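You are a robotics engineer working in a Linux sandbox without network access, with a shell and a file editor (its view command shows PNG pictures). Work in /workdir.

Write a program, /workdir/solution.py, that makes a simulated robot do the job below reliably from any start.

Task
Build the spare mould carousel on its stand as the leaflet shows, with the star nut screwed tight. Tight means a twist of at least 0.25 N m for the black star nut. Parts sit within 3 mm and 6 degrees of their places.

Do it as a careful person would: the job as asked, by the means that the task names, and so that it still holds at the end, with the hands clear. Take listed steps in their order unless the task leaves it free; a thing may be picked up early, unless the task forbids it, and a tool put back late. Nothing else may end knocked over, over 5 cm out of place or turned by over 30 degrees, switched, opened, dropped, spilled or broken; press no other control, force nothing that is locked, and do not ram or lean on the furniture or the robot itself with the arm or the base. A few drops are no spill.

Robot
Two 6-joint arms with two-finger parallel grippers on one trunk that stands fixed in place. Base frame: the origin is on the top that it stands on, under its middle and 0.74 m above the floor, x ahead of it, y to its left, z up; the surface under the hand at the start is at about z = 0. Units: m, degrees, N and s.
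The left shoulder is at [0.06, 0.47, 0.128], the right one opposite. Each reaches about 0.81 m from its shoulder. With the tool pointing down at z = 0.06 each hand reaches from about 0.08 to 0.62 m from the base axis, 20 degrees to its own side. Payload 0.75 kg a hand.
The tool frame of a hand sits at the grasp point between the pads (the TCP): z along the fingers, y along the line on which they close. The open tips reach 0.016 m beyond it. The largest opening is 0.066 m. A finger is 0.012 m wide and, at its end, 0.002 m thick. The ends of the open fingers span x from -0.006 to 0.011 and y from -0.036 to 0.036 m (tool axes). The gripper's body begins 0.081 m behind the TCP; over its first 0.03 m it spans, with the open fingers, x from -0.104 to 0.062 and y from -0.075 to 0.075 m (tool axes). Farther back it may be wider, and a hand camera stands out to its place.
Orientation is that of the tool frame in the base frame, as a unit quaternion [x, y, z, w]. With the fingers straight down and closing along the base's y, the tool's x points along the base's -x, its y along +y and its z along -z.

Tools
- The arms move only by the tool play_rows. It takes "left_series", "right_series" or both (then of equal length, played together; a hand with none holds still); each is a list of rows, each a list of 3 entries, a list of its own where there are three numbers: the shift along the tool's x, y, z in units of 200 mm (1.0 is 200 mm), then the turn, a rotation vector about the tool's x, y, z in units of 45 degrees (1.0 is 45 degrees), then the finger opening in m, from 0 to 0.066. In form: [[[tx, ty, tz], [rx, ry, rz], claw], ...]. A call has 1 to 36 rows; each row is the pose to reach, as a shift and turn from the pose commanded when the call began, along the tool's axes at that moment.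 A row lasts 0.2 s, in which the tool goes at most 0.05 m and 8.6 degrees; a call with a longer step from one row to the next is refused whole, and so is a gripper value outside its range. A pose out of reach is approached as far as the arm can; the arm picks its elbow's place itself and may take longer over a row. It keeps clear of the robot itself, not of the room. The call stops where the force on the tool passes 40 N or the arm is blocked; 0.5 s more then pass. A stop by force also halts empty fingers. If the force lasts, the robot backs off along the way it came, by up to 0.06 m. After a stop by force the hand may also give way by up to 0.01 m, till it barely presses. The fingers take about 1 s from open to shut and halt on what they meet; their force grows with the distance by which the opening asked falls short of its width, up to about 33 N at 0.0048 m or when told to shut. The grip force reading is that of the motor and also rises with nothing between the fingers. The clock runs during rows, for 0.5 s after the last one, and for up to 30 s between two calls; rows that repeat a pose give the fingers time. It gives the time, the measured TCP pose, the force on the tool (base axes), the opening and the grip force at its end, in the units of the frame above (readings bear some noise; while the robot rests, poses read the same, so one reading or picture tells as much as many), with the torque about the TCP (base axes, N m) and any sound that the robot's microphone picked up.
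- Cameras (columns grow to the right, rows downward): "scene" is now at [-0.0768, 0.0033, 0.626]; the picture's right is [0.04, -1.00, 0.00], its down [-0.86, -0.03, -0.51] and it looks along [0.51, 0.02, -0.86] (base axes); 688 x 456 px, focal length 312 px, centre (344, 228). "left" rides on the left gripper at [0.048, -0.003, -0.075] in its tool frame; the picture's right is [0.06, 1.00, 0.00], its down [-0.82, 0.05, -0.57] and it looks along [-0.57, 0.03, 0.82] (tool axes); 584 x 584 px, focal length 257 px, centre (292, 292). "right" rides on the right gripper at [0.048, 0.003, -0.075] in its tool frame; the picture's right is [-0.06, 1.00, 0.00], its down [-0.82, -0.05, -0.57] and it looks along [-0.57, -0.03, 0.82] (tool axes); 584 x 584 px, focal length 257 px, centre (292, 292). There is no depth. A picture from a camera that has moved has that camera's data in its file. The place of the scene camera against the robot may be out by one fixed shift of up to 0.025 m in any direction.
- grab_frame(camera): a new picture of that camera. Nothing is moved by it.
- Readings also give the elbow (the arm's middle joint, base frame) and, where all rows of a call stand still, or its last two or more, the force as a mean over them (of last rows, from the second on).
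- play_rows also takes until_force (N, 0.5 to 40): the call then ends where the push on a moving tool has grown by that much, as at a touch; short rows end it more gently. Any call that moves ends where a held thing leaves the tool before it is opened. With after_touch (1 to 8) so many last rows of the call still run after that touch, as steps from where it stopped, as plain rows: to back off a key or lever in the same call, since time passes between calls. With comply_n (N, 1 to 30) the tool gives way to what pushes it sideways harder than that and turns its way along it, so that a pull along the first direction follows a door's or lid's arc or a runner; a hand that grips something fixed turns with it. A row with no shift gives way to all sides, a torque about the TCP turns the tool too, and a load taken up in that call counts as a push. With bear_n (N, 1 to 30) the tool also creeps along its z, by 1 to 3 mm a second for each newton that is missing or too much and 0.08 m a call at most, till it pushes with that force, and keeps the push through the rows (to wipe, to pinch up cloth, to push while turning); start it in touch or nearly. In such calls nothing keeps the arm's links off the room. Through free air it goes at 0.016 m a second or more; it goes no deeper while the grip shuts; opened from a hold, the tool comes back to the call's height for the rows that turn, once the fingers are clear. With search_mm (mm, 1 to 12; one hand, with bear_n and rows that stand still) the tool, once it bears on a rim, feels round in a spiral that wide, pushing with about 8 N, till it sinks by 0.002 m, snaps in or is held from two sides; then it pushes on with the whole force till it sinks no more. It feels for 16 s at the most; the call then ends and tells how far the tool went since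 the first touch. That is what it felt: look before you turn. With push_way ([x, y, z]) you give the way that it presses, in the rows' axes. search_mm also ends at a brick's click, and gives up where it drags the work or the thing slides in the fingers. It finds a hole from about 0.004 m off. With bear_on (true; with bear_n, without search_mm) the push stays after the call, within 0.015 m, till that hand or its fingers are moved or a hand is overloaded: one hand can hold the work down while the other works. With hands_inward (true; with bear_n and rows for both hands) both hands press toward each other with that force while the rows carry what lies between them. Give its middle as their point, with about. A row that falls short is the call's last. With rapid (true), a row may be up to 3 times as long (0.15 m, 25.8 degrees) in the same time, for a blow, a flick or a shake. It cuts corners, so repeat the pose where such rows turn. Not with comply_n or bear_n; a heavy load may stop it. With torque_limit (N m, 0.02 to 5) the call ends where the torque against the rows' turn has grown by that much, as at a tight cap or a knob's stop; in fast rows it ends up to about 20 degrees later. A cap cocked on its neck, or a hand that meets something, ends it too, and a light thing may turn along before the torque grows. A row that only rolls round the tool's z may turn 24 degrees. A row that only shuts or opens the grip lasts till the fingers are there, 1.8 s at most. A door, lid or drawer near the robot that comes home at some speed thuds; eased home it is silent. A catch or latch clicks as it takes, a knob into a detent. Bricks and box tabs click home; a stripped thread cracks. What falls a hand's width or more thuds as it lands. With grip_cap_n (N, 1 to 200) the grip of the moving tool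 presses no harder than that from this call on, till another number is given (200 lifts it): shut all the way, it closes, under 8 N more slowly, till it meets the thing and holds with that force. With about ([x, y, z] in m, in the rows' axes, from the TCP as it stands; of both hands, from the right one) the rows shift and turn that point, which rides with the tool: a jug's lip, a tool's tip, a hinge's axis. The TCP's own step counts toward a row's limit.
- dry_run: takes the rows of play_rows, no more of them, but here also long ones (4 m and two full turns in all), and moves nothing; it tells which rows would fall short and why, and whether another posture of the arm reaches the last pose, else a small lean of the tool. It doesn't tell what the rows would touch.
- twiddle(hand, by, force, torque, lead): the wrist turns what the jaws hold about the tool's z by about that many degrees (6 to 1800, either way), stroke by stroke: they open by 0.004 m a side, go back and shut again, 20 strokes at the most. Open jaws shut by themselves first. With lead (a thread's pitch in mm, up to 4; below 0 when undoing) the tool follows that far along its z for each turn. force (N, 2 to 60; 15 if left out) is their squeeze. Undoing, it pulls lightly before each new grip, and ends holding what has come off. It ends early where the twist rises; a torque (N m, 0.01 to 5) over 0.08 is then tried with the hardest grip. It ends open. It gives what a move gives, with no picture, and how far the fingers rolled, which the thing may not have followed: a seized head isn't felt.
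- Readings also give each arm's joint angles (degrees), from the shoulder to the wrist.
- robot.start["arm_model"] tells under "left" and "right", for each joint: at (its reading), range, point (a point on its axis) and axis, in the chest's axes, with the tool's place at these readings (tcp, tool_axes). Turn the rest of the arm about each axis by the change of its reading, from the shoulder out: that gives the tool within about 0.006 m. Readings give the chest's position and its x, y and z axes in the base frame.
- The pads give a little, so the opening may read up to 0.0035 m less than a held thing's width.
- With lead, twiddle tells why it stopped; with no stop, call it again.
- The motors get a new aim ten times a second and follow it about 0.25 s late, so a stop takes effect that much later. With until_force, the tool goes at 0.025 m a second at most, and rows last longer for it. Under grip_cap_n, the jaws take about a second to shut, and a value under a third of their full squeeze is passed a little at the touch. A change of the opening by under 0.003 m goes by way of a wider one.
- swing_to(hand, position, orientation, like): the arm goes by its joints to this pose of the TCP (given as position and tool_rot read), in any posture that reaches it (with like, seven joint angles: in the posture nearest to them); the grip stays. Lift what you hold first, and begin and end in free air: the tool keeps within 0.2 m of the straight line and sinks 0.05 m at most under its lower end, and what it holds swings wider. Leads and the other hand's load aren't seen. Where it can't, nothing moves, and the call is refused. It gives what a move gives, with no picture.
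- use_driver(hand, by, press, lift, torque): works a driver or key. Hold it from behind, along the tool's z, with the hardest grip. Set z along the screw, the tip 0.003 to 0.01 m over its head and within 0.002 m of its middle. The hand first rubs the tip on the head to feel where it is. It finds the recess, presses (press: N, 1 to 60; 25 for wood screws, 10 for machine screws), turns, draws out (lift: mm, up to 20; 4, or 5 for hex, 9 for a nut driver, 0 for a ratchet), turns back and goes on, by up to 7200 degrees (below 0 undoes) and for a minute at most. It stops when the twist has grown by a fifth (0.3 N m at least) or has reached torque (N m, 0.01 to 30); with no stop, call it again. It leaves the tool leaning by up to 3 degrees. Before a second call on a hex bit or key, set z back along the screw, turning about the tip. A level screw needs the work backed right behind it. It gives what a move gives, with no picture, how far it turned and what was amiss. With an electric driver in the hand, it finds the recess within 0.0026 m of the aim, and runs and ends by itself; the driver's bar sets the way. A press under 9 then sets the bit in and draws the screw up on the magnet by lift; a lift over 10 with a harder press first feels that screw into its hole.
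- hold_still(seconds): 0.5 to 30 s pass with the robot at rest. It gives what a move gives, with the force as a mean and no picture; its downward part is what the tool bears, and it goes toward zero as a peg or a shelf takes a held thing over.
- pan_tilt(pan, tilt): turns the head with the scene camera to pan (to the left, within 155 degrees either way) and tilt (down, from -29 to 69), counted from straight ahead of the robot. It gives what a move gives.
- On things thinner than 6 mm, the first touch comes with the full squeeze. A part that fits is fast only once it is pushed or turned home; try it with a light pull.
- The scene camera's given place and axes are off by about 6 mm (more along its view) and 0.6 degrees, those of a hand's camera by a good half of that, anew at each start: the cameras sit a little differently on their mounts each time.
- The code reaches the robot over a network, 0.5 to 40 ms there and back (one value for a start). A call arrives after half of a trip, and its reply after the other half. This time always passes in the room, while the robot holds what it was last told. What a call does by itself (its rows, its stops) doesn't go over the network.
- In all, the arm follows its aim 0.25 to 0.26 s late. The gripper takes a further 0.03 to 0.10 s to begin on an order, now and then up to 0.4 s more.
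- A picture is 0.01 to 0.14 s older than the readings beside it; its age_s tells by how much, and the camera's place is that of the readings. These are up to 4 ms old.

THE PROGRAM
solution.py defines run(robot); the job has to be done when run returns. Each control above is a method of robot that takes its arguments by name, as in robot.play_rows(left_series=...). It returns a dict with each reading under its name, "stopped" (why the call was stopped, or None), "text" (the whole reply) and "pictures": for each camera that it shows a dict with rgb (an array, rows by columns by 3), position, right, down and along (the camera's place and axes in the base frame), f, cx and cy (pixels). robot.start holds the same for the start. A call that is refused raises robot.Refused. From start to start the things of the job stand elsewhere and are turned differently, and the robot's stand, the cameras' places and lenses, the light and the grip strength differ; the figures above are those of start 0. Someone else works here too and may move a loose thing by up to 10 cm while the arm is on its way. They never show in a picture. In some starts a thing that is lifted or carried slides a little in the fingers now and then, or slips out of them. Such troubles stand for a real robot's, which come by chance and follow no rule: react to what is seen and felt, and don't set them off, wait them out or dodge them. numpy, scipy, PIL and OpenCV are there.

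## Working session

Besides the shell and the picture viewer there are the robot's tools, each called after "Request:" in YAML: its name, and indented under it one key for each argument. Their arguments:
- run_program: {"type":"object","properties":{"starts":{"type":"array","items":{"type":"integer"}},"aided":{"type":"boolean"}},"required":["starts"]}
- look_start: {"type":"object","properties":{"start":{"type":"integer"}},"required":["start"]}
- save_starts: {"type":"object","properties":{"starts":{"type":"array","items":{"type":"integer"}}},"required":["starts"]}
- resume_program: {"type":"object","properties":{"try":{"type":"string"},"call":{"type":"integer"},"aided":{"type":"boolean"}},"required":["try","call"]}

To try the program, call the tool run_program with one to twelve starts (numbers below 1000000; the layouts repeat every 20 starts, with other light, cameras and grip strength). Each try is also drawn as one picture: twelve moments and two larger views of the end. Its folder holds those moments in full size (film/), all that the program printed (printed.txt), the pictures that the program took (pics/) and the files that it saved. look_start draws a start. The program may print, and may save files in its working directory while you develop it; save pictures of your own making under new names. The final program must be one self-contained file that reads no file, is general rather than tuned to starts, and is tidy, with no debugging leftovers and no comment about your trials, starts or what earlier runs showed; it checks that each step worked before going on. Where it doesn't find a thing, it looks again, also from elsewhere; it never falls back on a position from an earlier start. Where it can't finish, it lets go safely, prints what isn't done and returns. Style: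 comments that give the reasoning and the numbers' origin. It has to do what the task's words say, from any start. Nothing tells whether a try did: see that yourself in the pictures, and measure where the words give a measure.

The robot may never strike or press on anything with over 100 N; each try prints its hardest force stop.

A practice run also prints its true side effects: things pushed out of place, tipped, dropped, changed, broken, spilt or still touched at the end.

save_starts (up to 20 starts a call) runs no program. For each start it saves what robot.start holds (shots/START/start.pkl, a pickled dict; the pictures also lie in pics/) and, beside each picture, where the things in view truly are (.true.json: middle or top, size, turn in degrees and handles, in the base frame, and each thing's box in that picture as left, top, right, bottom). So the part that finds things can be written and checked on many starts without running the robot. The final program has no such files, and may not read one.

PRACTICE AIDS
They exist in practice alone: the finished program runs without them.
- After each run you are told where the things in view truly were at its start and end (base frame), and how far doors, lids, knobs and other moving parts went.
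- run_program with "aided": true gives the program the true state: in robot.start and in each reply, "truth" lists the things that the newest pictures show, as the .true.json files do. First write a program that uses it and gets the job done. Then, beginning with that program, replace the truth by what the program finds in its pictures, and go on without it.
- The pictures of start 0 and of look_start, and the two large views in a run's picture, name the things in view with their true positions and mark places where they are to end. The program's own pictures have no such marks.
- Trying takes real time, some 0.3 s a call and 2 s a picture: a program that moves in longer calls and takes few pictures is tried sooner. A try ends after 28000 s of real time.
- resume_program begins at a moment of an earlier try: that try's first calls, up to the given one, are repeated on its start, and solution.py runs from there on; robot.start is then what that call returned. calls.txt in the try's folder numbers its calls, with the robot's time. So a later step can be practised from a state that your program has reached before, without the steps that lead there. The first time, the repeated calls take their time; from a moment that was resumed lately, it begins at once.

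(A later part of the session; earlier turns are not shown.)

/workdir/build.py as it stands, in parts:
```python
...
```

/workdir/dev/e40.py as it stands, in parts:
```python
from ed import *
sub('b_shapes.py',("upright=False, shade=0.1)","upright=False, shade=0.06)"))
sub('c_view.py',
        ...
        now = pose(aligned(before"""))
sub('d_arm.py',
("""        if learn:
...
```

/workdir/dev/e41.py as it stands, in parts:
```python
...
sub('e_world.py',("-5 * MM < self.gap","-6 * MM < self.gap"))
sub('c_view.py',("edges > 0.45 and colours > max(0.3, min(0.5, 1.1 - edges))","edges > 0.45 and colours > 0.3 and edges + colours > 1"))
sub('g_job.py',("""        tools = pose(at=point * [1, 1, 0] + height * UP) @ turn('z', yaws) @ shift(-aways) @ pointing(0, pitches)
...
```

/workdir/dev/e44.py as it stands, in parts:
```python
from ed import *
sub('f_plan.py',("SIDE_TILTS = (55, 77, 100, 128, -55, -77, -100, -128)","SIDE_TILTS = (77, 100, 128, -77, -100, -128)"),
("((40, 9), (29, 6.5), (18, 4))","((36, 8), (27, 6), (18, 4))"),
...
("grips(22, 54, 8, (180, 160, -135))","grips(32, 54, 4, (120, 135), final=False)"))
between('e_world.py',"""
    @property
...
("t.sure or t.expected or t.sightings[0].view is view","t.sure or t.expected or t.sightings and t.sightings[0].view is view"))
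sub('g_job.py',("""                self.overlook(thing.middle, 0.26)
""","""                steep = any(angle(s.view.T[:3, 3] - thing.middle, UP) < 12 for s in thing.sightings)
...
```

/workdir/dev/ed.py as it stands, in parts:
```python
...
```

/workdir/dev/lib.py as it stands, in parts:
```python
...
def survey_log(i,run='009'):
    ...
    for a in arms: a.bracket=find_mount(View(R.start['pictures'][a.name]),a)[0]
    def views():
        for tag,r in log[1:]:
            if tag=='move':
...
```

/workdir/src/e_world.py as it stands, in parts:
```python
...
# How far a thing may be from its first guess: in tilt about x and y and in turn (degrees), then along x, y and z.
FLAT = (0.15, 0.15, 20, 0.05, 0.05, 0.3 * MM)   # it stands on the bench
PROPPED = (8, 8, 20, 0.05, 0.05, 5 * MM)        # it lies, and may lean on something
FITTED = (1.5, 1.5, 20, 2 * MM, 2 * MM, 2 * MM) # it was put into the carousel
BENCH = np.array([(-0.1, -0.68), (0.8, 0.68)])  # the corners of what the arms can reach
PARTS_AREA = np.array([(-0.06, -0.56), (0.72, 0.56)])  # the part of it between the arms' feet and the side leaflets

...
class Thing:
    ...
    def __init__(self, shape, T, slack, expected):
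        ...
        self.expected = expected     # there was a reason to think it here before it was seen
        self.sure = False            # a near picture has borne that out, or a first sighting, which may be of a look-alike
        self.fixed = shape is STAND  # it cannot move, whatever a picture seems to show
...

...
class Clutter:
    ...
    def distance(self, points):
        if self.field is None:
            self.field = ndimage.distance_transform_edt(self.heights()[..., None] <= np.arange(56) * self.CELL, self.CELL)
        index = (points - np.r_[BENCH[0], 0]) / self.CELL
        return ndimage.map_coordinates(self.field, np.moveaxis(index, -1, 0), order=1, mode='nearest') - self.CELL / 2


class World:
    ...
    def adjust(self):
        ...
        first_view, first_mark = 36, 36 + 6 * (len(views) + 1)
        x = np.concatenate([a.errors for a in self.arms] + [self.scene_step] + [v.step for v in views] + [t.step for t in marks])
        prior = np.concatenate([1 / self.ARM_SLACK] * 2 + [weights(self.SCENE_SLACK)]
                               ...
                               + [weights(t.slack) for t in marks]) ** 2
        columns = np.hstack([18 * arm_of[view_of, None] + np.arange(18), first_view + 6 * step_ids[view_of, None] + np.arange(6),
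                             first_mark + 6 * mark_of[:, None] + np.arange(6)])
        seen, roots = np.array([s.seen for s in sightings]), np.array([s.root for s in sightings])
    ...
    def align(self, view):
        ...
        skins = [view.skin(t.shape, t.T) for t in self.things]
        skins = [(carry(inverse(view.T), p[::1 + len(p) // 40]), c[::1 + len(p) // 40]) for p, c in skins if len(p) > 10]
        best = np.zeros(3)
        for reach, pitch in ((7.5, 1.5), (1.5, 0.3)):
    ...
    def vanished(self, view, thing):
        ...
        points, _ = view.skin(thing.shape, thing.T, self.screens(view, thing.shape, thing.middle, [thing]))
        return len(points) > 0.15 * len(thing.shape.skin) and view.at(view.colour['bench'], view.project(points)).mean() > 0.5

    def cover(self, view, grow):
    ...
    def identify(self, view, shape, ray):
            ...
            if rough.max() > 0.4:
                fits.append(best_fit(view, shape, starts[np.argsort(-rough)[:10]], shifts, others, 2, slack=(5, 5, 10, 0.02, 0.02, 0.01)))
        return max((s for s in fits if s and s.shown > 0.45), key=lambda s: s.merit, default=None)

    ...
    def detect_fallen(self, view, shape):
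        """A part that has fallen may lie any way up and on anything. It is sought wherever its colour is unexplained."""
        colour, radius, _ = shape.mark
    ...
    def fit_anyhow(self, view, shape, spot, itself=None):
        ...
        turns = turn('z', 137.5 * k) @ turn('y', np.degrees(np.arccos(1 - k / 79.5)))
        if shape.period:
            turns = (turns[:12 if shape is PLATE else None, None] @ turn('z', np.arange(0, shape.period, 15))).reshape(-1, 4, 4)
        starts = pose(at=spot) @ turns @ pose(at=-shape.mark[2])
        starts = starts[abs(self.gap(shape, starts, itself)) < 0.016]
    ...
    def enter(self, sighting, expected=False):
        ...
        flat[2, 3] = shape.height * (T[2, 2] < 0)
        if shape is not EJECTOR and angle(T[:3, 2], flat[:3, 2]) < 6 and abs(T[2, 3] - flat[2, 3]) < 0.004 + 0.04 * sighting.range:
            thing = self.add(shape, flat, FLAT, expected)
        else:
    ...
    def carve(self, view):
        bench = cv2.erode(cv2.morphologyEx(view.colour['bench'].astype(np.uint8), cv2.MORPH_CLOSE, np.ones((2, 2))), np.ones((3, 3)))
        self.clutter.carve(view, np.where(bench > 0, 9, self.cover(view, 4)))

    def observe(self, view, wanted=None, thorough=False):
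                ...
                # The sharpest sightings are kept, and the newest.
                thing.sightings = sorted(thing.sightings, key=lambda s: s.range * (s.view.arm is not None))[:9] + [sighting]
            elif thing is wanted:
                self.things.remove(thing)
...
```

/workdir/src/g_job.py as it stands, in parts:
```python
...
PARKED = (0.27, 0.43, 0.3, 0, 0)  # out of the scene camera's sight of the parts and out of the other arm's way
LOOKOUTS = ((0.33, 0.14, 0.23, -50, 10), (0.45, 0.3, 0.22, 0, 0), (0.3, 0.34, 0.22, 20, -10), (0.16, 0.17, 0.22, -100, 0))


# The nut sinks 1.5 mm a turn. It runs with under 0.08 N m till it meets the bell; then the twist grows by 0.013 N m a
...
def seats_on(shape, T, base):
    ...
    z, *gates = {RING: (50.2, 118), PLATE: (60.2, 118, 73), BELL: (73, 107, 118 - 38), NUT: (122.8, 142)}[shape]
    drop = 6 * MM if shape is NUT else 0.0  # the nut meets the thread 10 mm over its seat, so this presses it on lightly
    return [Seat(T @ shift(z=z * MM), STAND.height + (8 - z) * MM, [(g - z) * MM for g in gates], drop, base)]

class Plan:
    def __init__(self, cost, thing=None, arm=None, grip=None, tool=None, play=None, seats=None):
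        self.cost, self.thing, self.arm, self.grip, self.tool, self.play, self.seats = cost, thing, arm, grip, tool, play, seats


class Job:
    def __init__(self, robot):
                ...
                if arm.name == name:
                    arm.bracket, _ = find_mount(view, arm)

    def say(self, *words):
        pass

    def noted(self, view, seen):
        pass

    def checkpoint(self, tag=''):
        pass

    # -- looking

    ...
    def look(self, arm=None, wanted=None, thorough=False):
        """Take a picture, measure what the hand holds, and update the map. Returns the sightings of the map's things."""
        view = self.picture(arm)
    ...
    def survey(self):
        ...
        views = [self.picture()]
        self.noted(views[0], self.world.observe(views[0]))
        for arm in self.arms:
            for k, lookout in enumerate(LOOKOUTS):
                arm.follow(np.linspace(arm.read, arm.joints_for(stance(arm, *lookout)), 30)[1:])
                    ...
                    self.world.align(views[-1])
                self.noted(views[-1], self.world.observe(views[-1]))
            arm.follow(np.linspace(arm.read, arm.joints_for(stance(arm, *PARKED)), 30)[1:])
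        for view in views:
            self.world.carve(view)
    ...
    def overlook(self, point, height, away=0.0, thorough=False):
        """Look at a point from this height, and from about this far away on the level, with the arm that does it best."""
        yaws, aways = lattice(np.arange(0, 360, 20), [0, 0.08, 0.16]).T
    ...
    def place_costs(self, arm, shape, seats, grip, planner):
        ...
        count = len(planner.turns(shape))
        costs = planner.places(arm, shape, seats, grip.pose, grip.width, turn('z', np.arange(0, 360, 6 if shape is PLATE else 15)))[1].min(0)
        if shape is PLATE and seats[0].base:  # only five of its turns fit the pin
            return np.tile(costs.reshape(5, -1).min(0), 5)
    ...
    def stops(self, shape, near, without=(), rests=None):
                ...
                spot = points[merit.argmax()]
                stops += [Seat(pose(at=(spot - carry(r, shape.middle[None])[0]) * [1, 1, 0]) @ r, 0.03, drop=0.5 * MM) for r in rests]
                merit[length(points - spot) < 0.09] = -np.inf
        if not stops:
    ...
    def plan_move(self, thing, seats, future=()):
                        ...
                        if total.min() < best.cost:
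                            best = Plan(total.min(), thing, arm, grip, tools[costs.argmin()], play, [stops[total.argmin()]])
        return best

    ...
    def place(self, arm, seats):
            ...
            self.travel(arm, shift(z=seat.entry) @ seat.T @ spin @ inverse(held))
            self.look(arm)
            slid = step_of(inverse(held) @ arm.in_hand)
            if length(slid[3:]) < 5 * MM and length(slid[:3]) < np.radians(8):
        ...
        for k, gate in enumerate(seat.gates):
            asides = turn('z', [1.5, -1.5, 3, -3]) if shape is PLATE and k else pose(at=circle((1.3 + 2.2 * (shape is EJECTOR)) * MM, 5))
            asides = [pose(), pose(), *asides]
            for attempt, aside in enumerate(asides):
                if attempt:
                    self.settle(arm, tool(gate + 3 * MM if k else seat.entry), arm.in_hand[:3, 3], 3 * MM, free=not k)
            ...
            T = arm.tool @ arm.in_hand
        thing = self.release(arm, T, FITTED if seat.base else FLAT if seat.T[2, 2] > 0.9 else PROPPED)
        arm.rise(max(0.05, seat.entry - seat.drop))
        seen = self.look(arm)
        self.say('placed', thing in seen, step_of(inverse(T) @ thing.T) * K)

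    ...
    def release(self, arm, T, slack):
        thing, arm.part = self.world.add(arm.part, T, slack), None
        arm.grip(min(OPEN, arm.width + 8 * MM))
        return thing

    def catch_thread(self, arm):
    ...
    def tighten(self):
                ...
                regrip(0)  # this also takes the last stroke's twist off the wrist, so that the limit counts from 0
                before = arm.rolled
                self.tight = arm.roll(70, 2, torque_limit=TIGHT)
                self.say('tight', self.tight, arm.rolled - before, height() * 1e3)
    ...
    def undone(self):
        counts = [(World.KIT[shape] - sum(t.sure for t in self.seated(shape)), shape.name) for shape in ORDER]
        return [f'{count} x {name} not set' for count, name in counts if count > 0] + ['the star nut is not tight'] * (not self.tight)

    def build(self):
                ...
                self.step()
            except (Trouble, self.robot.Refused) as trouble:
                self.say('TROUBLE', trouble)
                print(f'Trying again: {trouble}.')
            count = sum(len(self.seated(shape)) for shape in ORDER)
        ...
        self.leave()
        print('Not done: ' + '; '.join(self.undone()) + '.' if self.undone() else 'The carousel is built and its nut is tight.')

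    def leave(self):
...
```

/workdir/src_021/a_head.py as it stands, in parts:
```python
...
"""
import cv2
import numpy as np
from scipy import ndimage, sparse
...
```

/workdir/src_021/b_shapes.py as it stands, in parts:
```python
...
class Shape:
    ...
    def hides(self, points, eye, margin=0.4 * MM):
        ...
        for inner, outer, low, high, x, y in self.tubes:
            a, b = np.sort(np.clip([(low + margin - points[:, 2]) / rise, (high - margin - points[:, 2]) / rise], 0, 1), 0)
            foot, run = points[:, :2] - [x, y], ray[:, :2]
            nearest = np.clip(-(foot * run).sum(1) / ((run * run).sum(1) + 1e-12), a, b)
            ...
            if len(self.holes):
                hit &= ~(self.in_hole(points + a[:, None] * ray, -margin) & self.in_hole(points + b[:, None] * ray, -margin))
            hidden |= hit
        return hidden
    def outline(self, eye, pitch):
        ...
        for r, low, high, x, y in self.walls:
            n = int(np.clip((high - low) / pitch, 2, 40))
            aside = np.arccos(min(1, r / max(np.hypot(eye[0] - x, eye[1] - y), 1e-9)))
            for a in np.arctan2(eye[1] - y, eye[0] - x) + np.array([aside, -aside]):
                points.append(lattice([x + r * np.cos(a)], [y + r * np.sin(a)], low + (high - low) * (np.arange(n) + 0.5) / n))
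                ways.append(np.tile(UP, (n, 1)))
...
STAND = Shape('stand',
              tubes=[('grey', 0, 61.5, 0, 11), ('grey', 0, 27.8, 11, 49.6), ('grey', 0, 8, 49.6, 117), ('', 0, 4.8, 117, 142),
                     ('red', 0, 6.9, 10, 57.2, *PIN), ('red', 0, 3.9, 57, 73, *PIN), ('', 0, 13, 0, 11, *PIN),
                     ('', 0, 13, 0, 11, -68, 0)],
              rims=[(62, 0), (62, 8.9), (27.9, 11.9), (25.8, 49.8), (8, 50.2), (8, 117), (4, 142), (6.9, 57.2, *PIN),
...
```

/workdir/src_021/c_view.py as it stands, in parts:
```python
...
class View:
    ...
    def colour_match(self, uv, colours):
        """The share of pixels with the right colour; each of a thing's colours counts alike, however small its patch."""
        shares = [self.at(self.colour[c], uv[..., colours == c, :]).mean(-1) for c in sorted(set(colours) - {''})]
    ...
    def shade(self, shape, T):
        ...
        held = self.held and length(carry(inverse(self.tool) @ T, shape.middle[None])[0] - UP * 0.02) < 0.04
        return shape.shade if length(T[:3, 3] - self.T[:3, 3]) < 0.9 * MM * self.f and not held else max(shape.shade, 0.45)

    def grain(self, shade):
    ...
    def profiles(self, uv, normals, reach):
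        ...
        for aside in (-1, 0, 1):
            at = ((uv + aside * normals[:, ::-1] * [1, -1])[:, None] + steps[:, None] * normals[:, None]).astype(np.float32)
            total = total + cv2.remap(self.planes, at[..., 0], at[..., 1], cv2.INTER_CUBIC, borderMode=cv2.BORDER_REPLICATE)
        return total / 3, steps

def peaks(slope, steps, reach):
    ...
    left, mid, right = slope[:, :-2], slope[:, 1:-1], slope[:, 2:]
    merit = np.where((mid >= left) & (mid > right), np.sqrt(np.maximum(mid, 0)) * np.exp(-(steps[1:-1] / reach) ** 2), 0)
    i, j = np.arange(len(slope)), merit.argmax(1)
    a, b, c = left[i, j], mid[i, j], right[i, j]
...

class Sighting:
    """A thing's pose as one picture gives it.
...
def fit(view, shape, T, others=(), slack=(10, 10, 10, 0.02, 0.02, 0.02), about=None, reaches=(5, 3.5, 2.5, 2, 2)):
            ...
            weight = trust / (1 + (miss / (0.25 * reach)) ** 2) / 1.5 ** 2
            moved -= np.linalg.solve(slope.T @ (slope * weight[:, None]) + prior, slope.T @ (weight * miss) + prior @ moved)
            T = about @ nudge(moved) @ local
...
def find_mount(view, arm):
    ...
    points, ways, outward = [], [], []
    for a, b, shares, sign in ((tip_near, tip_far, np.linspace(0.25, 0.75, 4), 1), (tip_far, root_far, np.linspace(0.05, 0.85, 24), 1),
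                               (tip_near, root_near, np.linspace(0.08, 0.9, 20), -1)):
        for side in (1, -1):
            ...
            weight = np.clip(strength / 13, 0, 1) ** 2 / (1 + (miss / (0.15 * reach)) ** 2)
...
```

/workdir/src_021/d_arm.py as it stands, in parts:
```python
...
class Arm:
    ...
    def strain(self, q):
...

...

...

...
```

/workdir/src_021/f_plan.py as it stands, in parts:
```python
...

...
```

```bash
cd /workdir/dev && python3 - <<'E'
from ed import *
import re,glob
sub('b_shapes.py',
('''            a, b = np.sort(np.clip([(low + margin - points[:, 2]) / rise, (high - margin - points[:, 2]) / rise], 0, 1), 0)
''','''            a, b = np.sort(np.clip([(z - points[:, 2]) / rise for z in (low + margin, high - margin)], 0, 1), 0)
'''),
('''                hit &= ~(self.in_hole(points + a[:, None] * ray, -margin) & self.in_hole(points + b[:, None] * ray, -margin))
''','''                hit &= ~np.all([self.in_hole(points + t[:, None] * ray, -margin) for t in (a, b)], 0)
'''),
('''            n = int(np.clip((high - low) / pitch, 2, 40))
''','''            n = int(np.clip((high - low) / pitch, 2, 40))
            heights = low + (high - low) * (np.arange(n) + 0.5) / n
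'''),
("[y + r * np.sin(a)], low + (high - low) * (np.arange(n) + 0.5) / n))","[y + r * np.sin(a)], heights))"),
('''('grey', 0, 8, 49.6, 117), ('', 0, 4.8, 117, 142),
                     ('red', 0, 6.9, 10, 57.2, *PIN), ('red', 0, 3.9, 57, 73, *PIN), ('', 0, 13, 0, 11, *PIN),
                     ('', 0, 13, 0, 11, -68, 0)],''','''('grey', 0, 8, 49.6, 117),
                     ('', 0, 4.8, 117, 142), ('red', 0, 6.9, 10, 57.2, *PIN), ('red', 0, 3.9, 57, 73, *PIN),
                     ('', 0, 13, 0, 11, *PIN), ('', 0, 13, 0, 11, -68, 0)],'''))
sub('c_view.py',
('"""The share of pixels with the right colour; each of a thing\'s colours counts alike, however small its patch."""','"""The share of pixels with the right colour; each colour counts alike, however small its patch."""'),
('''        return shape.shade if length(T[:3, 3] - self.T[:3, 3]) < 0.9 * MM * self.f and not held else max(shape.shade, 0.45)
''','''        near = length(T[:3, 3] - self.T[:3, 3]) < 0.9 * MM * self.f
        return shape.shade if near and not held else max(shape.shade, 0.45)
'''),
('''            at = ((uv + aside * normals[:, ::-1] * [1, -1])[:, None] + steps[:, None] * normals[:, None]).astype(np.float32)
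            total = total + cv2.remap(self.planes, at[..., 0], at[..., 1], cv2.INTER_CUBIC, borderMode=cv2.BORDER_REPLICATE)
''','''            at = np.float32((uv + aside * normals[:, ::-1] * [1, -1])[:, None] + steps[:, None] * normals[:, None])
            total = total + cv2.remap(self.planes, at, None, cv2.INTER_CUBIC, borderMode=cv2.BORDER_REPLICATE)
'''),
('''    merit = np.where((mid >= left) & (mid > right), np.sqrt(np.maximum(mid, 0)) * np.exp(-(steps[1:-1] / reach) ** 2), 0)
''','''    merit = ((mid >= left) & (mid > right)) * np.sqrt(np.maximum(mid, 0)) * np.exp(-(steps[1:-1] / reach) ** 2)
'''),
('''moved -= np.linalg.solve(slope.T @ (slope * weight[:, None]) + prior, slope.T @ (weight * miss) + prior @ moved)''','''moved = improved(moved, miss, slope, weight, prior)'''),
('''step -= np.linalg.solve(slope.T @ (slope * weight[:, None]) + prior, slope.T @ (weight * miss) + prior @ step)''','''step = improved(step, miss, slope, weight, prior)'''),
('''class Sighting:''','''def improved(x, miss, slope, weight, prior):
    """One Gauss-Newton step towards the least weighted misses; the prior holds x near 0."""
    return x - np.linalg.solve(slope.T @ (slope * weight[:, None]) + prior, slope.T @ (weight * miss) + prior @ x)


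class Sighting:'''),
('''((tip_near, tip_far, np.linspace(0.25, 0.75, 4), 1), (tip_far, root_far''','''((tip_near, tip_far, np.linspace(0.25, 0.75, 4), 1),
                               (tip_far, root_far'''),
('''    return arm.mount @ nudge(step), np.mean((abs(miss) < 1) & (strength > 4))''','''    return arm.mount @ nudge(step)'''))
sub('d_arm.py',
("# Near full stretch (11 degrees) and with a straight wrist, small moves of the tool take large ones of the joints.","# Near full stretch (11 degrees) or a straight wrist, a small move of the tool is a large one of the joints."),
('''position=T[:3, 3].tolist(), like=np.insert(command, 2, 0).tolist(),
                                      orientation=Rotation.from_matrix(T[:3, :3]).as_quat().tolist()))''','''position=T[:3, 3].tolist(),
                                      orientation=Rotation.from_matrix(T[:3, :3]).as_quat().tolist(),
                                      like=np.insert(command, 2, 0).tolist()))'''),
('''        rows = np.r_[0, np.cumsum(np.maximum(length(steps[:, 3:]) / (0.2 * speed), np.degrees(length(steps[:, :3])) / 5.5))]
''','''        rows = np.maximum(length(steps[:, 3:]) / (0.2 * speed), np.degrees(length(steps[:, :3])) / 5.5)
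        rows = np.r_[0, np.cumsum(rows)]
'''),
('''            self.missed(miss)
''','''            self.missed(miss)  #dbg
'''),
('''    def missed(self, miss):
        pass

''',''))
sub('e_world.py',
("# a near picture has borne that out, or a first sighting, which may be of a look-alike","# a near picture has borne it out; a first sighting may be of a look-alike"),
('''            self.field = ndimage.distance_transform_edt(self.heights()[..., None] <= np.arange(56) * self.CELL, self.CELL)
''','''            free = self.heights()[..., None] <= np.arange(0, 0.445, self.CELL)
            self.field = ndimage.distance_transform_edt(free, self.CELL)
'''),
('''[self.scene_step] + [v.step for v in views] + [t.step for t in marks])''','''[self.scene_step] + [each.step for each in views + marks])'''),
('''np.arange(18), first_view + 6 * step_ids''','''np.arange(18),
                             first_view + 6 * step_ids'''),
('''        skins = [(carry(inverse(view.T), p[::1 + len(p) // 40]), c[::1 + len(p) // 40]) for p, c in skins if len(p) > 10]
''','''        skins = [(carry(inverse(view.T), p)[::1 + len(p) // 40], c[::1 + len(p) // 40])
                 for p, c in skins if len(p) > 10]
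'''),
('''        return len(points) > 0.15 * len(thing.shape.skin) and view.at(view.colour['bench'], view.project(points)).mean() > 0.5
''','''        bare = view.at(view.colour['bench'], view.project(points))
        return len(points) > 0.15 * len(thing.shape.skin) and bare.mean() > 0.5
'''),
("shifts, others, 2, slack=(5, 5, 10, 0.02, 0.02, 0.01)))","shifts, others, 2,\n                                     slack=(5, 5, 10, 0.02, 0.02, 0.01)))"),
('"""A part that has fallen may lie any way up and on anything. It is sought wherever its colour is unexplained."""','"""A fallen part may lie any way up and on anything. It is sought wherever its colour is unexplained."""'),
('''        if shape.period:
            turns = (turns[:12 if shape is PLATE else None, None] @ turn('z', np.arange(0, shape.period, 15))).reshape(-1, 4, 4)
''','''        if shape is PLATE:  # too wide and heavy to turn over
            turns = turns[:12]
        if shape.period:
            turns = (turns[:, None] @ turn('z', np.arange(0, shape.period, 15))).reshape(-1, 4, 4)
'''),
('''        if shape is not EJECTOR and angle(T[:3, 2], flat[:3, 2]) < 6 and abs(T[2, 3] - flat[2, 3]) < 0.004 + 0.04 * sighting.range:
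''','''        down = abs(T[2, 3] - flat[2, 3]) < 0.004 + 0.04 * sighting.range
        if down and shape is not EJECTOR and angle(T[:3, 2], flat[:3, 2]) < 6:
'''),
('''        bench = cv2.erode(cv2.morphologyEx(view.colour['bench'].astype(np.uint8), cv2.MORPH_CLOSE, np.ones((2, 2))), np.ones((3, 3)))
''','''        bench = cv2.morphologyEx(view.colour['bench'].astype(np.uint8), cv2.MORPH_CLOSE, np.ones((2, 2)))
        bench = cv2.erode(bench, np.ones((3, 3)))
'''),
('''                thing.sightings = sorted(thing.sightings, key=lambda s: s.range * (s.view.arm is not None))[:9] + [sighting]
''','''                thing.sightings.sort(key=lambda s: s.range * (s.view.arm is not None))
                thing.sightings[9:] = [sighting]
'''),
('''FLAT = (0.15, 0.15, 20, 0.05, 0.05, 0.3 * MM)   # it stands on the bench
PROPPED = (8, 8, 20, 0.05, 0.05, 5 * MM)        # it lies, and may lean on something
FITTED = (1.5, 1.5, 20, 2 * MM, 2 * MM, 2 * MM) # it was put into the carousel
''','''FLAT = (0.15, 0.15, 20, 0.05, 0.05, 0.3 * MM)    # it stands on the bench
PROPPED = (8, 8, 20, 0.05, 0.05, 5 * MM)         # it lies, and may lean on something
FITTED = (1.5, 1.5, 20, 2 * MM, 2 * MM, 2 * MM)  # it was put into the carousel

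'''))
sub('f_plan.py',
('''FOREARM_BALLS = np.array([(x, 0, 0, r) for x, r in ((50, 45), (100, 30), (140, 25), (180, 25), (220, 32), (260, 35))]) * MM
''','''FOREARM_BALLS = MM * np.array([(x, 0, 0, r) for x, r in
                               ((50, 45), (100, 30), (140, 25), (180, 25), (220, 32), (260, 35))])
'''),
('''        gaps = np.minimum(self.distance(centres, 0.06), centres[..., 2] + np.where(balls[:, 2] > 0, 6 * MM, 0)) - balls[:, 3]
''','''        over_bench = centres[..., 2] + 6 * MM * (balls[:, 2] > 0)  # the tips may go right down to it
        gaps = np.minimum(self.distance(centres, 0.06), over_bench) - balls[:, 3]
'''),
('''        ways = [tools @ shift(z=-back) for back in (0, grip.hover / 3, grip.hover)] + [shift(z=0.9 * grip.hover) @ tools]
''','''        ways = [tools @ shift(z=-back) for back in (0, grip.hover / 3, grip.hover)]
        ways.append(shift(z=0.9 * grip.hover) @ tools)
'''),
('''        poses = np.array([shift(z=s.drop) @ s.T for s in seats])[:, None] @ (self.turns(shape) if turns is None else turns)
''','''        turns = self.turns(shape) if turns is None else turns
        poses = np.array([shift(z=s.drop) @ s.T for s in seats])[:, None] @ turns
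'''),
('''            q = np.vstack([np.linspace(a, b, 2 + int(abs(b - a).max() / 2.5))[1:] for a, b in zip(corners, corners[1:])])
''','''            q = np.vstack([np.linspace(a, b, 2 + int(abs(b - a).max() / 2.5))[1:]
                           for a, b in zip(corners, corners[1:])])
'''))
sub('g_job.py',
('''LOOKOUTS = ((0.33, 0.14, 0.23, -50, 10), (0.45, 0.3, 0.22, 0, 0), (0.3, 0.34, 0.22, 20, -10), (0.16, 0.17, 0.22, -100, 0))

''','''LOOKOUTS = ((0.33, 0.14, 0.23, -50, 10), (0.45, 0.3, 0.22, 0, 0), (0.3, 0.34, 0.22, 20, -10),
            (0.16, 0.17, 0.22, -100, 0))
'''),
("# the nut meets the thread 10 mm over its seat, so this presses it on lightly","# it meets the thread 10 mm over its seat, so this presses it on lightly"),
('''class Plan:
    def __init__(self, cost, thing=None, arm=None, grip=None, tool=None, play=None, seats=None):
        self.cost, self.thing, self.arm, self.grip, self.tool, self.play, self.seats = cost, thing, arm, grip, tool, play, seats
''','''# Which arm takes which thing, with what grip, pose of the tool and play of the fingers, and to which seats.
Plan = namedtuple('Plan', 'cost thing arm grip tool play seats', defaults=[None] * 6)
'''),
('"""Take a picture, measure what the hand holds, and update the map. Returns the sightings of the map\'s things."""','"""Take a picture, measure what the hand holds, and update the map. Returns the things\' sightings."""'),
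('"""Look at a point from this height, and from about this far away on the level, with the arm that does it best."""','"""Look at a point from this height and about this far away on the level, with the arm that does it best."""'),
('''        costs = planner.places(arm, shape, seats, grip.pose, grip.width, turn('z', np.arange(0, 360, 6 if shape is PLATE else 15)))[1].min(0)
''','''        turns = turn('z', np.arange(0, 360, 6 if shape is PLATE else 15))
        costs = planner.places(arm, shape, seats, grip.pose, grip.width, turns)[1].min(0)
'''),
('''                stops += [Seat(pose(at=(spot - carry(r, shape.middle[None])[0]) * [1, 1, 0]) @ r, 0.03, drop=0.5 * MM) for r in rests]
''','''                poses = pose(at=(spot - carry(rests, shape.middle[None])[:, 0]) * [1, 1, 0]) @ rests
                stops += [Seat(T, 0.03, drop=0.5 * MM) for T in poses]
'''),
('''                            best = Plan(total.min(), thing, arm, grip, tools[costs.argmin()], play, [stops[total.argmin()]])
''','''                            stop = stops[total.argmin()]
                            best = Plan(total.min(), thing, arm, grip, tools[costs.argmin()], play, [stop])
'''),
('''            asides = turn('z', [1.5, -1.5, 3, -3]) if shape is PLATE and k else pose(at=circle((1.3 + 2.2 * (shape is EJECTOR)) * MM, 5))
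            asides = [pose(), pose(), *asides]
            for attempt, aside in enumerate(asides):
''','''            # After two tries at the middle come tries round it, about the fit's play away; the pin takes turns instead.
            wide = (3.5 if shape is EJECTOR else 1.3) * MM
            asides = turn('z', [1.5, -1.5, 3, -3]) if shape is PLATE and k else pose(at=circle(wide, 5))
            for attempt, aside in enumerate([pose(), pose(), *asides]):
'''),
('''        return [f'{count} x {name} not set' for count, name in counts if count > 0] + ['the star nut is not tight'] * (not self.tight)
''','''        unset = [f'{count} x {name} not set' for count, name in counts if count > 0]
        return unset if self.tight else unset + ['the star nut is not tight']
'''),
('''        print('Not done: ' + '; '.join(self.undone()) + '.' if self.undone() else 'The carousel is built and its nut is tight.')
''','''        undone = '; '.join(self.undone())
        print(f'Not done: {undone}.' if undone else 'The carousel is built and its nut is tight.')
'''),
("arm.bracket, _ = find_mount(view, arm)","arm.bracket = find_mount(view, arm)"),
('''    def say(self, *words):
        pass

    def noted(self, view, seen):
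        pass

    def checkpoint(self, tag=''):
        pass

''',''),
('''        self.noted(views[0], self.world.observe(views[0]))
''','''        self.world.observe(views[0])
        self.noted(views[0], self.world.seen_in(views[0]))
'''),
('''                self.noted(views[-1], self.world.observe(views[-1]))
''','''                self.world.observe(views[-1])
                self.noted(views[-1], self.world.seen_in(views[-1]))
'''),
('''        thing = self.release(arm, T, FITTED if seat.base else FLAT if seat.T[2, 2] > 0.9 else PROPPED)
''','''        self.release(arm, T, FITTED if seat.base else FLAT if seat.T[2, 2] > 0.9 else PROPPED)
        thing = self.world.things[-1]  #dbg
'''),
('''        seen = self.look(arm)
        self.say('placed', thing in seen,''','''        self.look(arm)
        self.say('placed', bool(thing.sightings),'''),
('''        thing, arm.part = self.world.add(arm.part, T, slack), None
        arm.grip(min(OPEN, arm.width + 8 * MM))
        return thing
''','''        self.world.add(arm.part, T, slack)
        arm.part = None
        arm.grip(min(OPEN, arm.width + 8 * MM))
'''),
("before = arm.rolled\n","before = arm.rolled  #dbg\n"))
sub('a_head.py',('import cv2\n','from collections import namedtuple\n\nimport cv2\n'))
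open('/workdir/build.py','w').write('''import glob,sys,re
files=sorted(glob.glob('/workdir/src/[a-x]_*.py'))
text=''.join(open(f).read() for f in files)
if len(sys.argv)==1:
    text=''.join(l for l in text.splitlines(True) if not re.match(r' *self\\.(say|noted|checkpoint)\\(',l) and not l.endswith('#dbg\\n'))
for extra in sys.argv[1:]:
    if extra.endswith('.pkl'): text+='\\nRESUME=%r\\n'%('/workdir/runs/'+extra)
    else: text+='\\n\\n'+open('/workdir/dev/'+extra).read()
open('/workdir/solution.py','w').write(text)
compile(text,'solution.py','exec')
print(len(text.splitlines()),'lines')
''')
s=open('lib.py').read()
s=s.replace("a)[0]\n    def views","a)\n    def views")+"\nJob.say=Job.noted=Job.checkpoint=Arm.missed=lambda *a:None\nK=np.r_[[57.3]*3,[1e3]*3]\n"
open('lib.py','w').write(s)
E
cd .. && python3 build.py && awk 'length>120 {print FNR": "$0}' solution.py; grep -n 'say\|dbg\|noted\|\bK\b' solution.py; cd dev && python3 t53.py | tail -8
```

```text
2073 lines
12:Units are m, degrees and N, unless a name or a comment says mm. Poses are 4 x 4 matrices in the robot's base frame.
    [0.49  0.202 0.031] [-0.98   0.135 -0.145] 0.89 0.95 1.00 band 0.59
  any [0.49  0.202 0.031] [-0.98   0.138 -0.145] 0.87 0.95 1.00 band 0.59
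115 seeds [[0.5, 0.2, 0.02]]
    [0.489 0.202 0.032] [-0.981  0.127 -0.148] 0.86 0.97 1.00 band 0.57
  any [0.484 0.202 0.031] [ 0.926 -0.025  0.376] 0.74 0.94 0.99 band 0.51
123 seeds [[0.5, 0.2, 0.02], [0.45, 0.52, 0.02], [0.44, 0.47, 0.02], [0.62, 0.26, 0.02]]
    [0.49  0.202 0.032] [-0.982  0.091 -0.166] 0.92 0.97 1.00 band 0.67
  any [0.488 0.201 0.034] [-0.969  0.134 -0.207] 0.89 0.97 1.00 band 0.67
```

```bash
cd /workdir/dev && python3 - <<'E'
from ed import *
sub('g_job.py',('''            except (Trouble, self.robot.Refused) as trouble:
                self.say('TROUBLE', trouble)
''','''            except Exception as trouble:  # also a refused call, or a fit that fails on an odd picture
                self.say('TROUBLE', trouble if isinstance(trouble, (Trouble, self.robot.Refused)) else 'EXC ' + traceback.format_exc())
'''))
E
cat > sum.sh <<'E'
#!/bin/bash
# short account of runs
for d in "$@"; do echo "== $d: $(tail -1 $d/printed.txt) | $(grep cpu $d/log.txt) | plans $(grep -c PLAN $d/log.txt) sinks $(grep -c sinks $d/log.txt)"; grep 'TROUBLE\|SEARCH\|STRUCK\|REFUSED\|EXC\|nut \[a\|stopped' $d/log.txt | cut -c1-170; done
E
chmod +x sum.sh; cd .. && python3 build.py dbg.py
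```

```text
2157 lines
```

Request:
run_program:
  starts: [135,133,136,125,120,122]
  aided: true

```text
start 135: the program ran to its end; ended at 1074 s after 421 calls; force stops 0; side effects: none; picture: runs/022_start135/film.png
truly, at the start (base frame, m): brass thrust ring middle [0.445, 0.138, 0.005], turned -137.0 degrees; index plate middle [0.233, 0.183, 0.019], turned 108.0 degrees; nylon cup mould middle [0.208, -0.477, 0.024], turned 153.0 degrees; brass ejector middle [0.121, -0.33, 0.011], turned 134.0 degrees; nylon cup mould middle [0.032, -0.2, 0.024], turned 7.0 degrees; brass ejector middle [0.243, -0.028, 0.016], turned 172.0 degrees; nylon cup mould middle [0.357, -0.151, 0.024], turned 91.0 degrees; brass ejector middle [0.487, -0.277, 0.011], turned 158.0 degrees; nylon cup mould middle [0.617, -0.303, 0.024], turned 23.0 degrees; brass ejector middle [0.444, -0.079, 0.011], turned -14.0 degrees; nylon cup mould middle [0.162, -0.058, 0.024], turned 44.0 degrees; brass ejector middle [0.348, -0.434, 0.011], turned 92.0 degrees; blue clamp bell middle [0.39, -0.268, 0.025], turned 105.0 degrees; black star nut middle [0.446, 0.297, 0.01], turned 15.0 degrees; carousel leaflet middle [0.6, -0.005, 0.133], turned -91.0 degrees; guide pillar middle [0.42, 0.405, 0.066], turned -90.0 degrees
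truly, at the end (base frame, m): index plate middle [0.32, 0.0, 0.078], turned 126.0 degrees; nylon cup mould middle [0.34, 0.063, 0.083], turned 4.0 degrees; brass ejector middle [0.34, 0.063, 0.057], turned 131.0 degrees; nylon cup mould middle [0.386, 0.001, 0.084], turned 165.0 degrees; brass ejector middle [0.267, 0.038, 0.057], turned 39.0 degrees; nylon cup mould middle [0.341, -0.062, 0.084], turned 96.0 degrees; brass ejector middle [0.387, 0.001, 0.057], turned -116.0 degrees; nylon cup mould middle [0.267, -0.039, 0.083], turned 58.0 degrees; brass ejector middle [0.267, -0.039, 0.057], turned 62.0 degrees; nylon cup mould middle [0.266, 0.038, 0.083], turned 54.0 degrees; brass ejector middle [0.341, -0.062, 0.057], turned -122.0 degrees; blue clamp bell middle [0.32, 0.0, 0.098], turned 118.0 degrees; black star nut middle [0.32, 0.0, 0.133], turned 148.0 degrees; guide pillar middle [0.42, 0.455, 0.066], turned -90.0 degrees; guide pillar middle [0.42, 0.405, 0.066], turned -90.0 degrees; blue die spring middle [0.337, 0.49, 0.025], turned -90.0 degrees
Trying again: the ejector has slipped out of the fingers.
Trying again: the clamp bell is not where it was.
Trying again: the star nut has slipped out of the fingers.
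The carousel is built and its nut is tight.

start 133: the program ran to its end; ended at 1070 s after 426 calls; force stops 0; side effects: none; picture: runs/022_start133/film.png
truly, at the start (base frame, m): brass thrust ring middle [0.517, 0.266, 0.005], turned 28.0 degrees; index plate middle [0.235, 0.201, 0.019], turned -45.0 degrees; nylon cup mould middle [0.153, -0.171, 0.024], turned 97.0 degrees; brass ejector middle [0.382, -0.031, 0.011], turned -19.0 degrees; nylon cup mould middle [0.271, -0.144, 0.024], turned -90.0 degrees; brass ejector middle [0.587, -0.32, 0.011], turned 124.0 degrees; nylon cup mould middle [0.175, -0.006, 0.024], turned 50.0 degrees; brass ejector middle [0.535, -0.416, 0.011], turned 174.0 degrees; nylon cup mould middle [0.453, -0.134, 0.024], turned 10.0 degrees; brass ejector middle [0.173, -0.301, 0.011], turned 76.0 degrees; nylon cup mould middle [0.304, -0.238, 0.024], turned 163.0 degrees; brass ejector middle [0.296, -0.436, 0.011], turned -47.0 degrees; blue clamp bell middle [0.445, -0.276, 0.025], turned -90.0 degrees; black star nut middle [0.452, 0.08, 0.01], turned 33.0 degrees; carousel leaflet middle [0.614, 0.0, 0.133], turned -90.0 degrees; guide pillar middle [0.42, 0.405, 0.066], turned -90.0 degrees
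truly, at the end (base frame, m): index plate middle [0.32, 0.0, 0.078], turned -18.0 degrees; nylon cup mould middle [0.34, 0.063, 0.084], turned 82.0 degrees; brass ejector middle [0.385, -0.001, 0.057], turned 109.0 degrees; nylon cup mould middle [0.267, -0.039, 0.084], turned -101.0 degrees; brass ejector middle [0.341, 0.064, 0.057], turned 71.0 degrees; nylon cup mould middle [0.267, 0.038, 0.084], turned 51.0 degrees; brass ejector middle [0.341, -0.063, 0.057], turned -167.0 degrees; nylon cup mould middle [0.34, -0.062, 0.084], turned 28.0 degrees; brass ejector middle [0.267, -0.039, 0.057], turned 110.0 degrees; nylon cup mould middle [0.386, 0.0, 0.083], turned 148.0 degrees; brass ejector middle [0.266, 0.038, 0.057], turned 168.0 degrees; blue clamp bell middle [0.32, 0.0, 0.098], turned -45.0 degrees; black star nut middle [0.32, 0.0, 0.133], turned -156.0 degrees; guide pillar middle [0.42, 0.405, 0.066], turned -90.0 degrees; guide pillar middle [0.42, 0.455, 0.066], turned -90.0 degrees; blue die spring middle [0.337, 0.49, 0.025], turned -90.0 degrees
Trying again: the ejector has slipped out of the fingers.
The carousel is built and its nut is tight.

start 136: the program ran to its end; ended at 940 s after 384 calls; force stops 0; side effects: none; picture: runs/022_start136/film.png
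truly, at the start (base frame, m): brass thrust ring middle [0.584, 0.381, 0.005], turned 72.0 degrees; index plate middle [0.283, 0.247, 0.019], turned -54.0 degrees; nylon cup mould middle [0.249, -0.122, 0.024], turned -104.0 degrees; brass ejector middle [0.391, -0.201, 0.011], turned -153.0 degrees; nylon cup mould middle [0.135, -0.15, 0.024], turned -139.0 degrees; brass ejector middle [0.375, -0.105, 0.011], turned -44.0 degrees; nylon cup mould middle [0.551, -0.257, 0.024], turned 33.0 degrees; brass ejector middle [0.433, 0.066, 0.011], turned 33.0 degrees; nylon cup mould middle [0.177, 0.02, 0.024], turned -55.0 degrees; brass ejector middle [0.095, -0.286, 0.011], turned -155.0 degrees; nylon cup mould middle [0.463, -0.052, 0.024], turned 173.0 degrees; brass ejector middle [0.477, -0.154, 0.011], turned 13.0 degrees; blue clamp bell middle [0.362, -0.377, 0.025], turned 178.0 degrees; black star nut middle [0.48, 0.206, 0.01], turned -89.0 degrees; guide pillar middle [0.42, 0.455, 0.066], turned -90.0 degrees; guide pillar middle [0.42, 0.505, 0.066], turned -90.0 degrees
truly, at the end (base frame, m): index plate middle [0.32, 0.05, 0.078], turned -90.0 degrees; nylon cup mould middle [0.341, 0.113, 0.084], turned -164.0 degrees; brass ejector middle [0.266, 0.012, 0.057], turned -137.0 degrees; nylon cup mould middle [0.386, 0.05, 0.084], turned -155.0 degrees; brass ejector middle [0.266, 0.089, 0.057], turned 152.0 degrees; nylon cup mould middle [0.341, -0.013, 0.084], turned 64.0 degrees; brass ejector middle [0.341, -0.014, 0.057], turned 56.0 degrees; nylon cup mould middle [0.267, 0.089, 0.084], turned -55.0 degrees; brass ejector middle [0.385, 0.05, 0.057], turned 177.0 degrees; nylon cup mould middle [0.267, 0.012, 0.084], turned 160.0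 degrees; brass ejector middle [0.341, 0.113, 0.057], turned 147.0 degrees; blue clamp bell middle [0.32, 0.05, 0.098], turned -41.0 degrees; black star nut middle [0.32, 0.05, 0.133], turned 108.0 degrees; guide pillar middle [0.42, 0.455, 0.066], turned -90.0 degrees; guide pillar middle [0.42, 0.505, 0.066], turned -90.0 degrees; brass guide bush middle [0.337, 0.47, 0.013], turned -90.0 degrees
The carousel is built and its nut is tight.

start 125: the program ran to its end; ended at 1022 s after 415 calls; force stops 0; side effects: none; picture: runs/022_start125/film.png
truly, at the start (base frame, m): brass thrust ring middle [0.527, 0.271, 0.005], turned -85.0 degrees; index plate middle [0.305, 0.289, 0.019], turned -74.0 degrees; nylon cup mould middle [0.226, -0.093, 0.024], turned -133.0 degrees; brass ejector middle [0.188, 0.003, 0.011], turned -107.0 degrees; nylon cup mould middle [0.211, -0.393, 0.024], turned 32.0 degrees; brass ejector middle [0.535, -0.369, 0.011], turned 92.0 degrees; nylon cup mould middle [0.253, -0.211, 0.024], turned -19.0 degrees; brass ejector middle [0.121, -0.193, 0.011], turned -41.0 degrees; nylon cup mould middle [0.181, 0.104, 0.024], turned -160.0 degrees; brass ejector middle [0.414, -0.032, 0.011], turned -130.0 degrees; nylon cup mould middle [0.413, 0.095, 0.024], turned -39.0 degrees; brass ejector middle [0.396, -0.385, 0.011], turned -152.0 degrees; blue clamp bell middle [0.396, -0.204, 0.025], turned -93.0 degrees; black star nut middle [0.484, 0.452, 0.01], turned -101.0 degrees; carousel leaflet middle [0.6, 0.017, 0.133], turned -91.0 degrees
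truly, at the end (base frame, m): index plate middle [0.32, 0.05, 0.078], turned -90.0 degrees; nylon cup mould middle [0.341, -0.012, 0.083], turned -90.0 degrees; brass ejector middle [0.34, 0.114, 0.057], turned -79.0 degrees; nylon cup mould middle [0.386, 0.051, 0.084], turned -123.0 degrees; brass ejector middle [0.268, 0.089, 0.057], turned 97.0 degrees; nylon cup mould middle [0.267, 0.011, 0.083], turned -35.0 degrees; brass ejector middle [0.386, 0.051, 0.057], turned -158.0 degrees; nylon cup mould middle [0.267, 0.088, 0.084], turned -145.0 degrees; brass ejector middle [0.267, 0.011, 0.057], turned -141.0 degrees; nylon cup mould middle [0.34, 0.113, 0.084], turned -39.0 degrees; brass ejector middle [0.341, -0.012, 0.057], turned -123.0 degrees; blue clamp bell middle [0.32, 0.05, 0.098], turned -122.0 degrees; black star nut middle [0.32, 0.05, 0.133], turned -71.0 degrees; guide pillar middle [0.42, 0.455, 0.066], turned -90.0 degrees; guide pillar middle [0.42, 0.505, 0.066], turned -90.0 degrees; brass guide bush middle [0.337, 0.47, 0.013], turned -90.0 degrees
Trying again: the cup mould is not where it was.
Trying again: there is no way to take the star nut.
The carousel is built and its nut is tight.

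start 120: the program ran to its end; ended at 982 s after 396 calls; force stops 0; side effects: none; picture: runs/022_start120/film.png
truly, at the start (base frame, m): brass thrust ring middle [0.493, 0.387, 0.005], turned -124.0 degrees; index plate middle [0.172, 0.246, 0.019], turned 10.0 degrees; nylon cup mould middle [0.415, -0.02, 0.024], turned -173.0 degrees; brass ejector middle [0.109, 0.003, 0.011], turned 154.0 degrees; nylon cup mould middle [0.197, -0.148, 0.024], turned -14.0 degrees; brass ejector middle [0.582, -0.287, 0.011], turned -127.0 degrees; nylon cup mould middle [0.317, -0.121, 0.024], turned -175.0 degrees; brass ejector middle [0.112, -0.179, 0.011], turned -26.0 degrees; nylon cup mould middle [0.301, -0.214, 0.024], turned 164.0 degrees; brass ejector middle [0.489, -0.253, 0.011], turned -92.0 degrees; nylon cup mould middle [0.194, 0.016, 0.024], turned 98.0 degrees; brass ejector middle [0.15, -0.276, 0.011], turned 138.0 degrees; blue clamp bell middle [0.433, -0.168, 0.025], turned 120.0 degrees; black star nut middle [0.383, 0.156, 0.01], turned -58.0 degrees; carousel leaflet middle [0.615, 0.04, 0.133], turned -91.0 degrees; guide pillar middle [0.42, 0.455, 0.066], turned -90.0 degrees
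truly, at the end (base frame, m): index plate middle [0.32, 0.05, 0.078], turned -18.0 degrees; nylon cup mould middle [0.341, 0.112, 0.084], turned 178.0 degrees; brass ejector middle [0.267, 0.011, 0.057], turned 66.0 degrees; nylon cup mould middle [0.267, 0.01, 0.084], turned 20.0 degrees; brass ejector middle [0.34, -0.013, 0.057], turned -102.0 degrees; nylon cup mould middle [0.267, 0.088, 0.084], turned 156.0 degrees; brass ejector middle [0.386, 0.049, 0.057], turned -171.0 degrees; nylon cup mould middle [0.386, 0.05, 0.084], turned 117.0 degrees; brass ejector middle [0.341, 0.113, 0.057], turned 164.0 degrees; nylon cup mould middle [0.34, -0.013, 0.084], turned 122.0 degrees; brass ejector middle [0.266, 0.089, 0.057], turned 161.0 degrees; blue clamp bell middle [0.32, 0.05, 0.098], turned -169.0 degrees; black star nut middle [0.32, 0.05, 0.133], turned 53.0 degrees; guide pillar middle [0.42, 0.455, 0.066], turned -90.0 degrees; guide pillar middle [0.42, 0.505, 0.066], turned -90.0 degrees; brass guide bush middle [0.337, 0.47, 0.013], turned -90.0 degrees
Trying again: the cup mould is not where it was.
The carousel is built and its nut is tight.

start 122: the program ran to its end; ended at 1037 s after 423 calls; force stops 0; side effects: none; picture: runs/022_start122/film.png
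truly, at the start (base frame, m): brass thrust ring middle [0.599, 0.329, 0.005], turned 153.0 degrees; index plate middle [0.266, 0.283, 0.019], turned 72.0 degrees; nylon cup mould middle [0.437, -0.079, 0.024], turned 53.0 degrees; brass ejector middle [0.126, -0.318, 0.011], turned 153.0 degrees; nylon cup mould middle [0.077, -0.138, 0.024], turned -2.0 degrees; brass ejector middle [0.363, -0.344, 0.011], turned -7.0 degrees; nylon cup mould middle [0.125, -0.012, 0.024], turned -71.0 degrees; brass ejector middle [0.391, -0.181, 0.011], turned 153.0 degrees; nylon cup mould middle [0.435, 0.043, 0.024], turned -118.0 degrees; brass ejector middle [0.54, -0.321, 0.011], turned -91.0 degrees; nylon cup mould middle [0.221, 0.098, 0.024], turned -95.0 degrees; brass ejector middle [0.595, -0.256, 0.011], turned 58.0 degrees; blue clamp bell middle [0.236, -0.109, 0.025], turned 6.0 degrees; black star nut middle [0.434, 0.183, 0.01], turned -86.0 degrees; carousel leaflet middle [0.614, 0.05, 0.133], turned -90.0 degrees
truly, at the end (base frame, m): index plate middle [0.32, 0.05, 0.078], turned 54.0 degrees; nylon cup mould middle [0.386, 0.05, 0.083], turned 82.0 degrees; brass ejector middle [0.341, 0.112, 0.057], turned 132.0 degrees; nylon cup mould middle [0.341, -0.013, 0.084], turned 48.0 degrees; brass ejector middle [0.267, 0.088, 0.057], turned -13.0 degrees; nylon cup mould middle [0.267, 0.011, 0.084], turned -70.0 degrees; brass ejector middle [0.386, 0.05, 0.057], turned -176.0 degrees; nylon cup mould middle [0.341, 0.113, 0.084], turned -125.0 degrees; brass ejector middle [0.341, -0.014, 0.057], turned -153.0 degrees; nylon cup mould middle [0.266, 0.088, 0.084], turned -65.0 degrees; brass ejector middle [0.266, 0.011, 0.057], turned 83.0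 degrees; blue clamp bell middle [0.32, 0.05, 0.098], turned 8.0 degrees; black star nut middle [0.32, 0.05, 0.133], turned 36.0 degrees; guide pillar middle [0.42, 0.455, 0.066], turned -90.0 degrees; guide pillar middle [0.42, 0.505, 0.066], turned -90.0 degrees; brass guide bush middle [0.337, 0.47, 0.013], turned -90.0 degrees
The carousel is built and its nut is tight.
```

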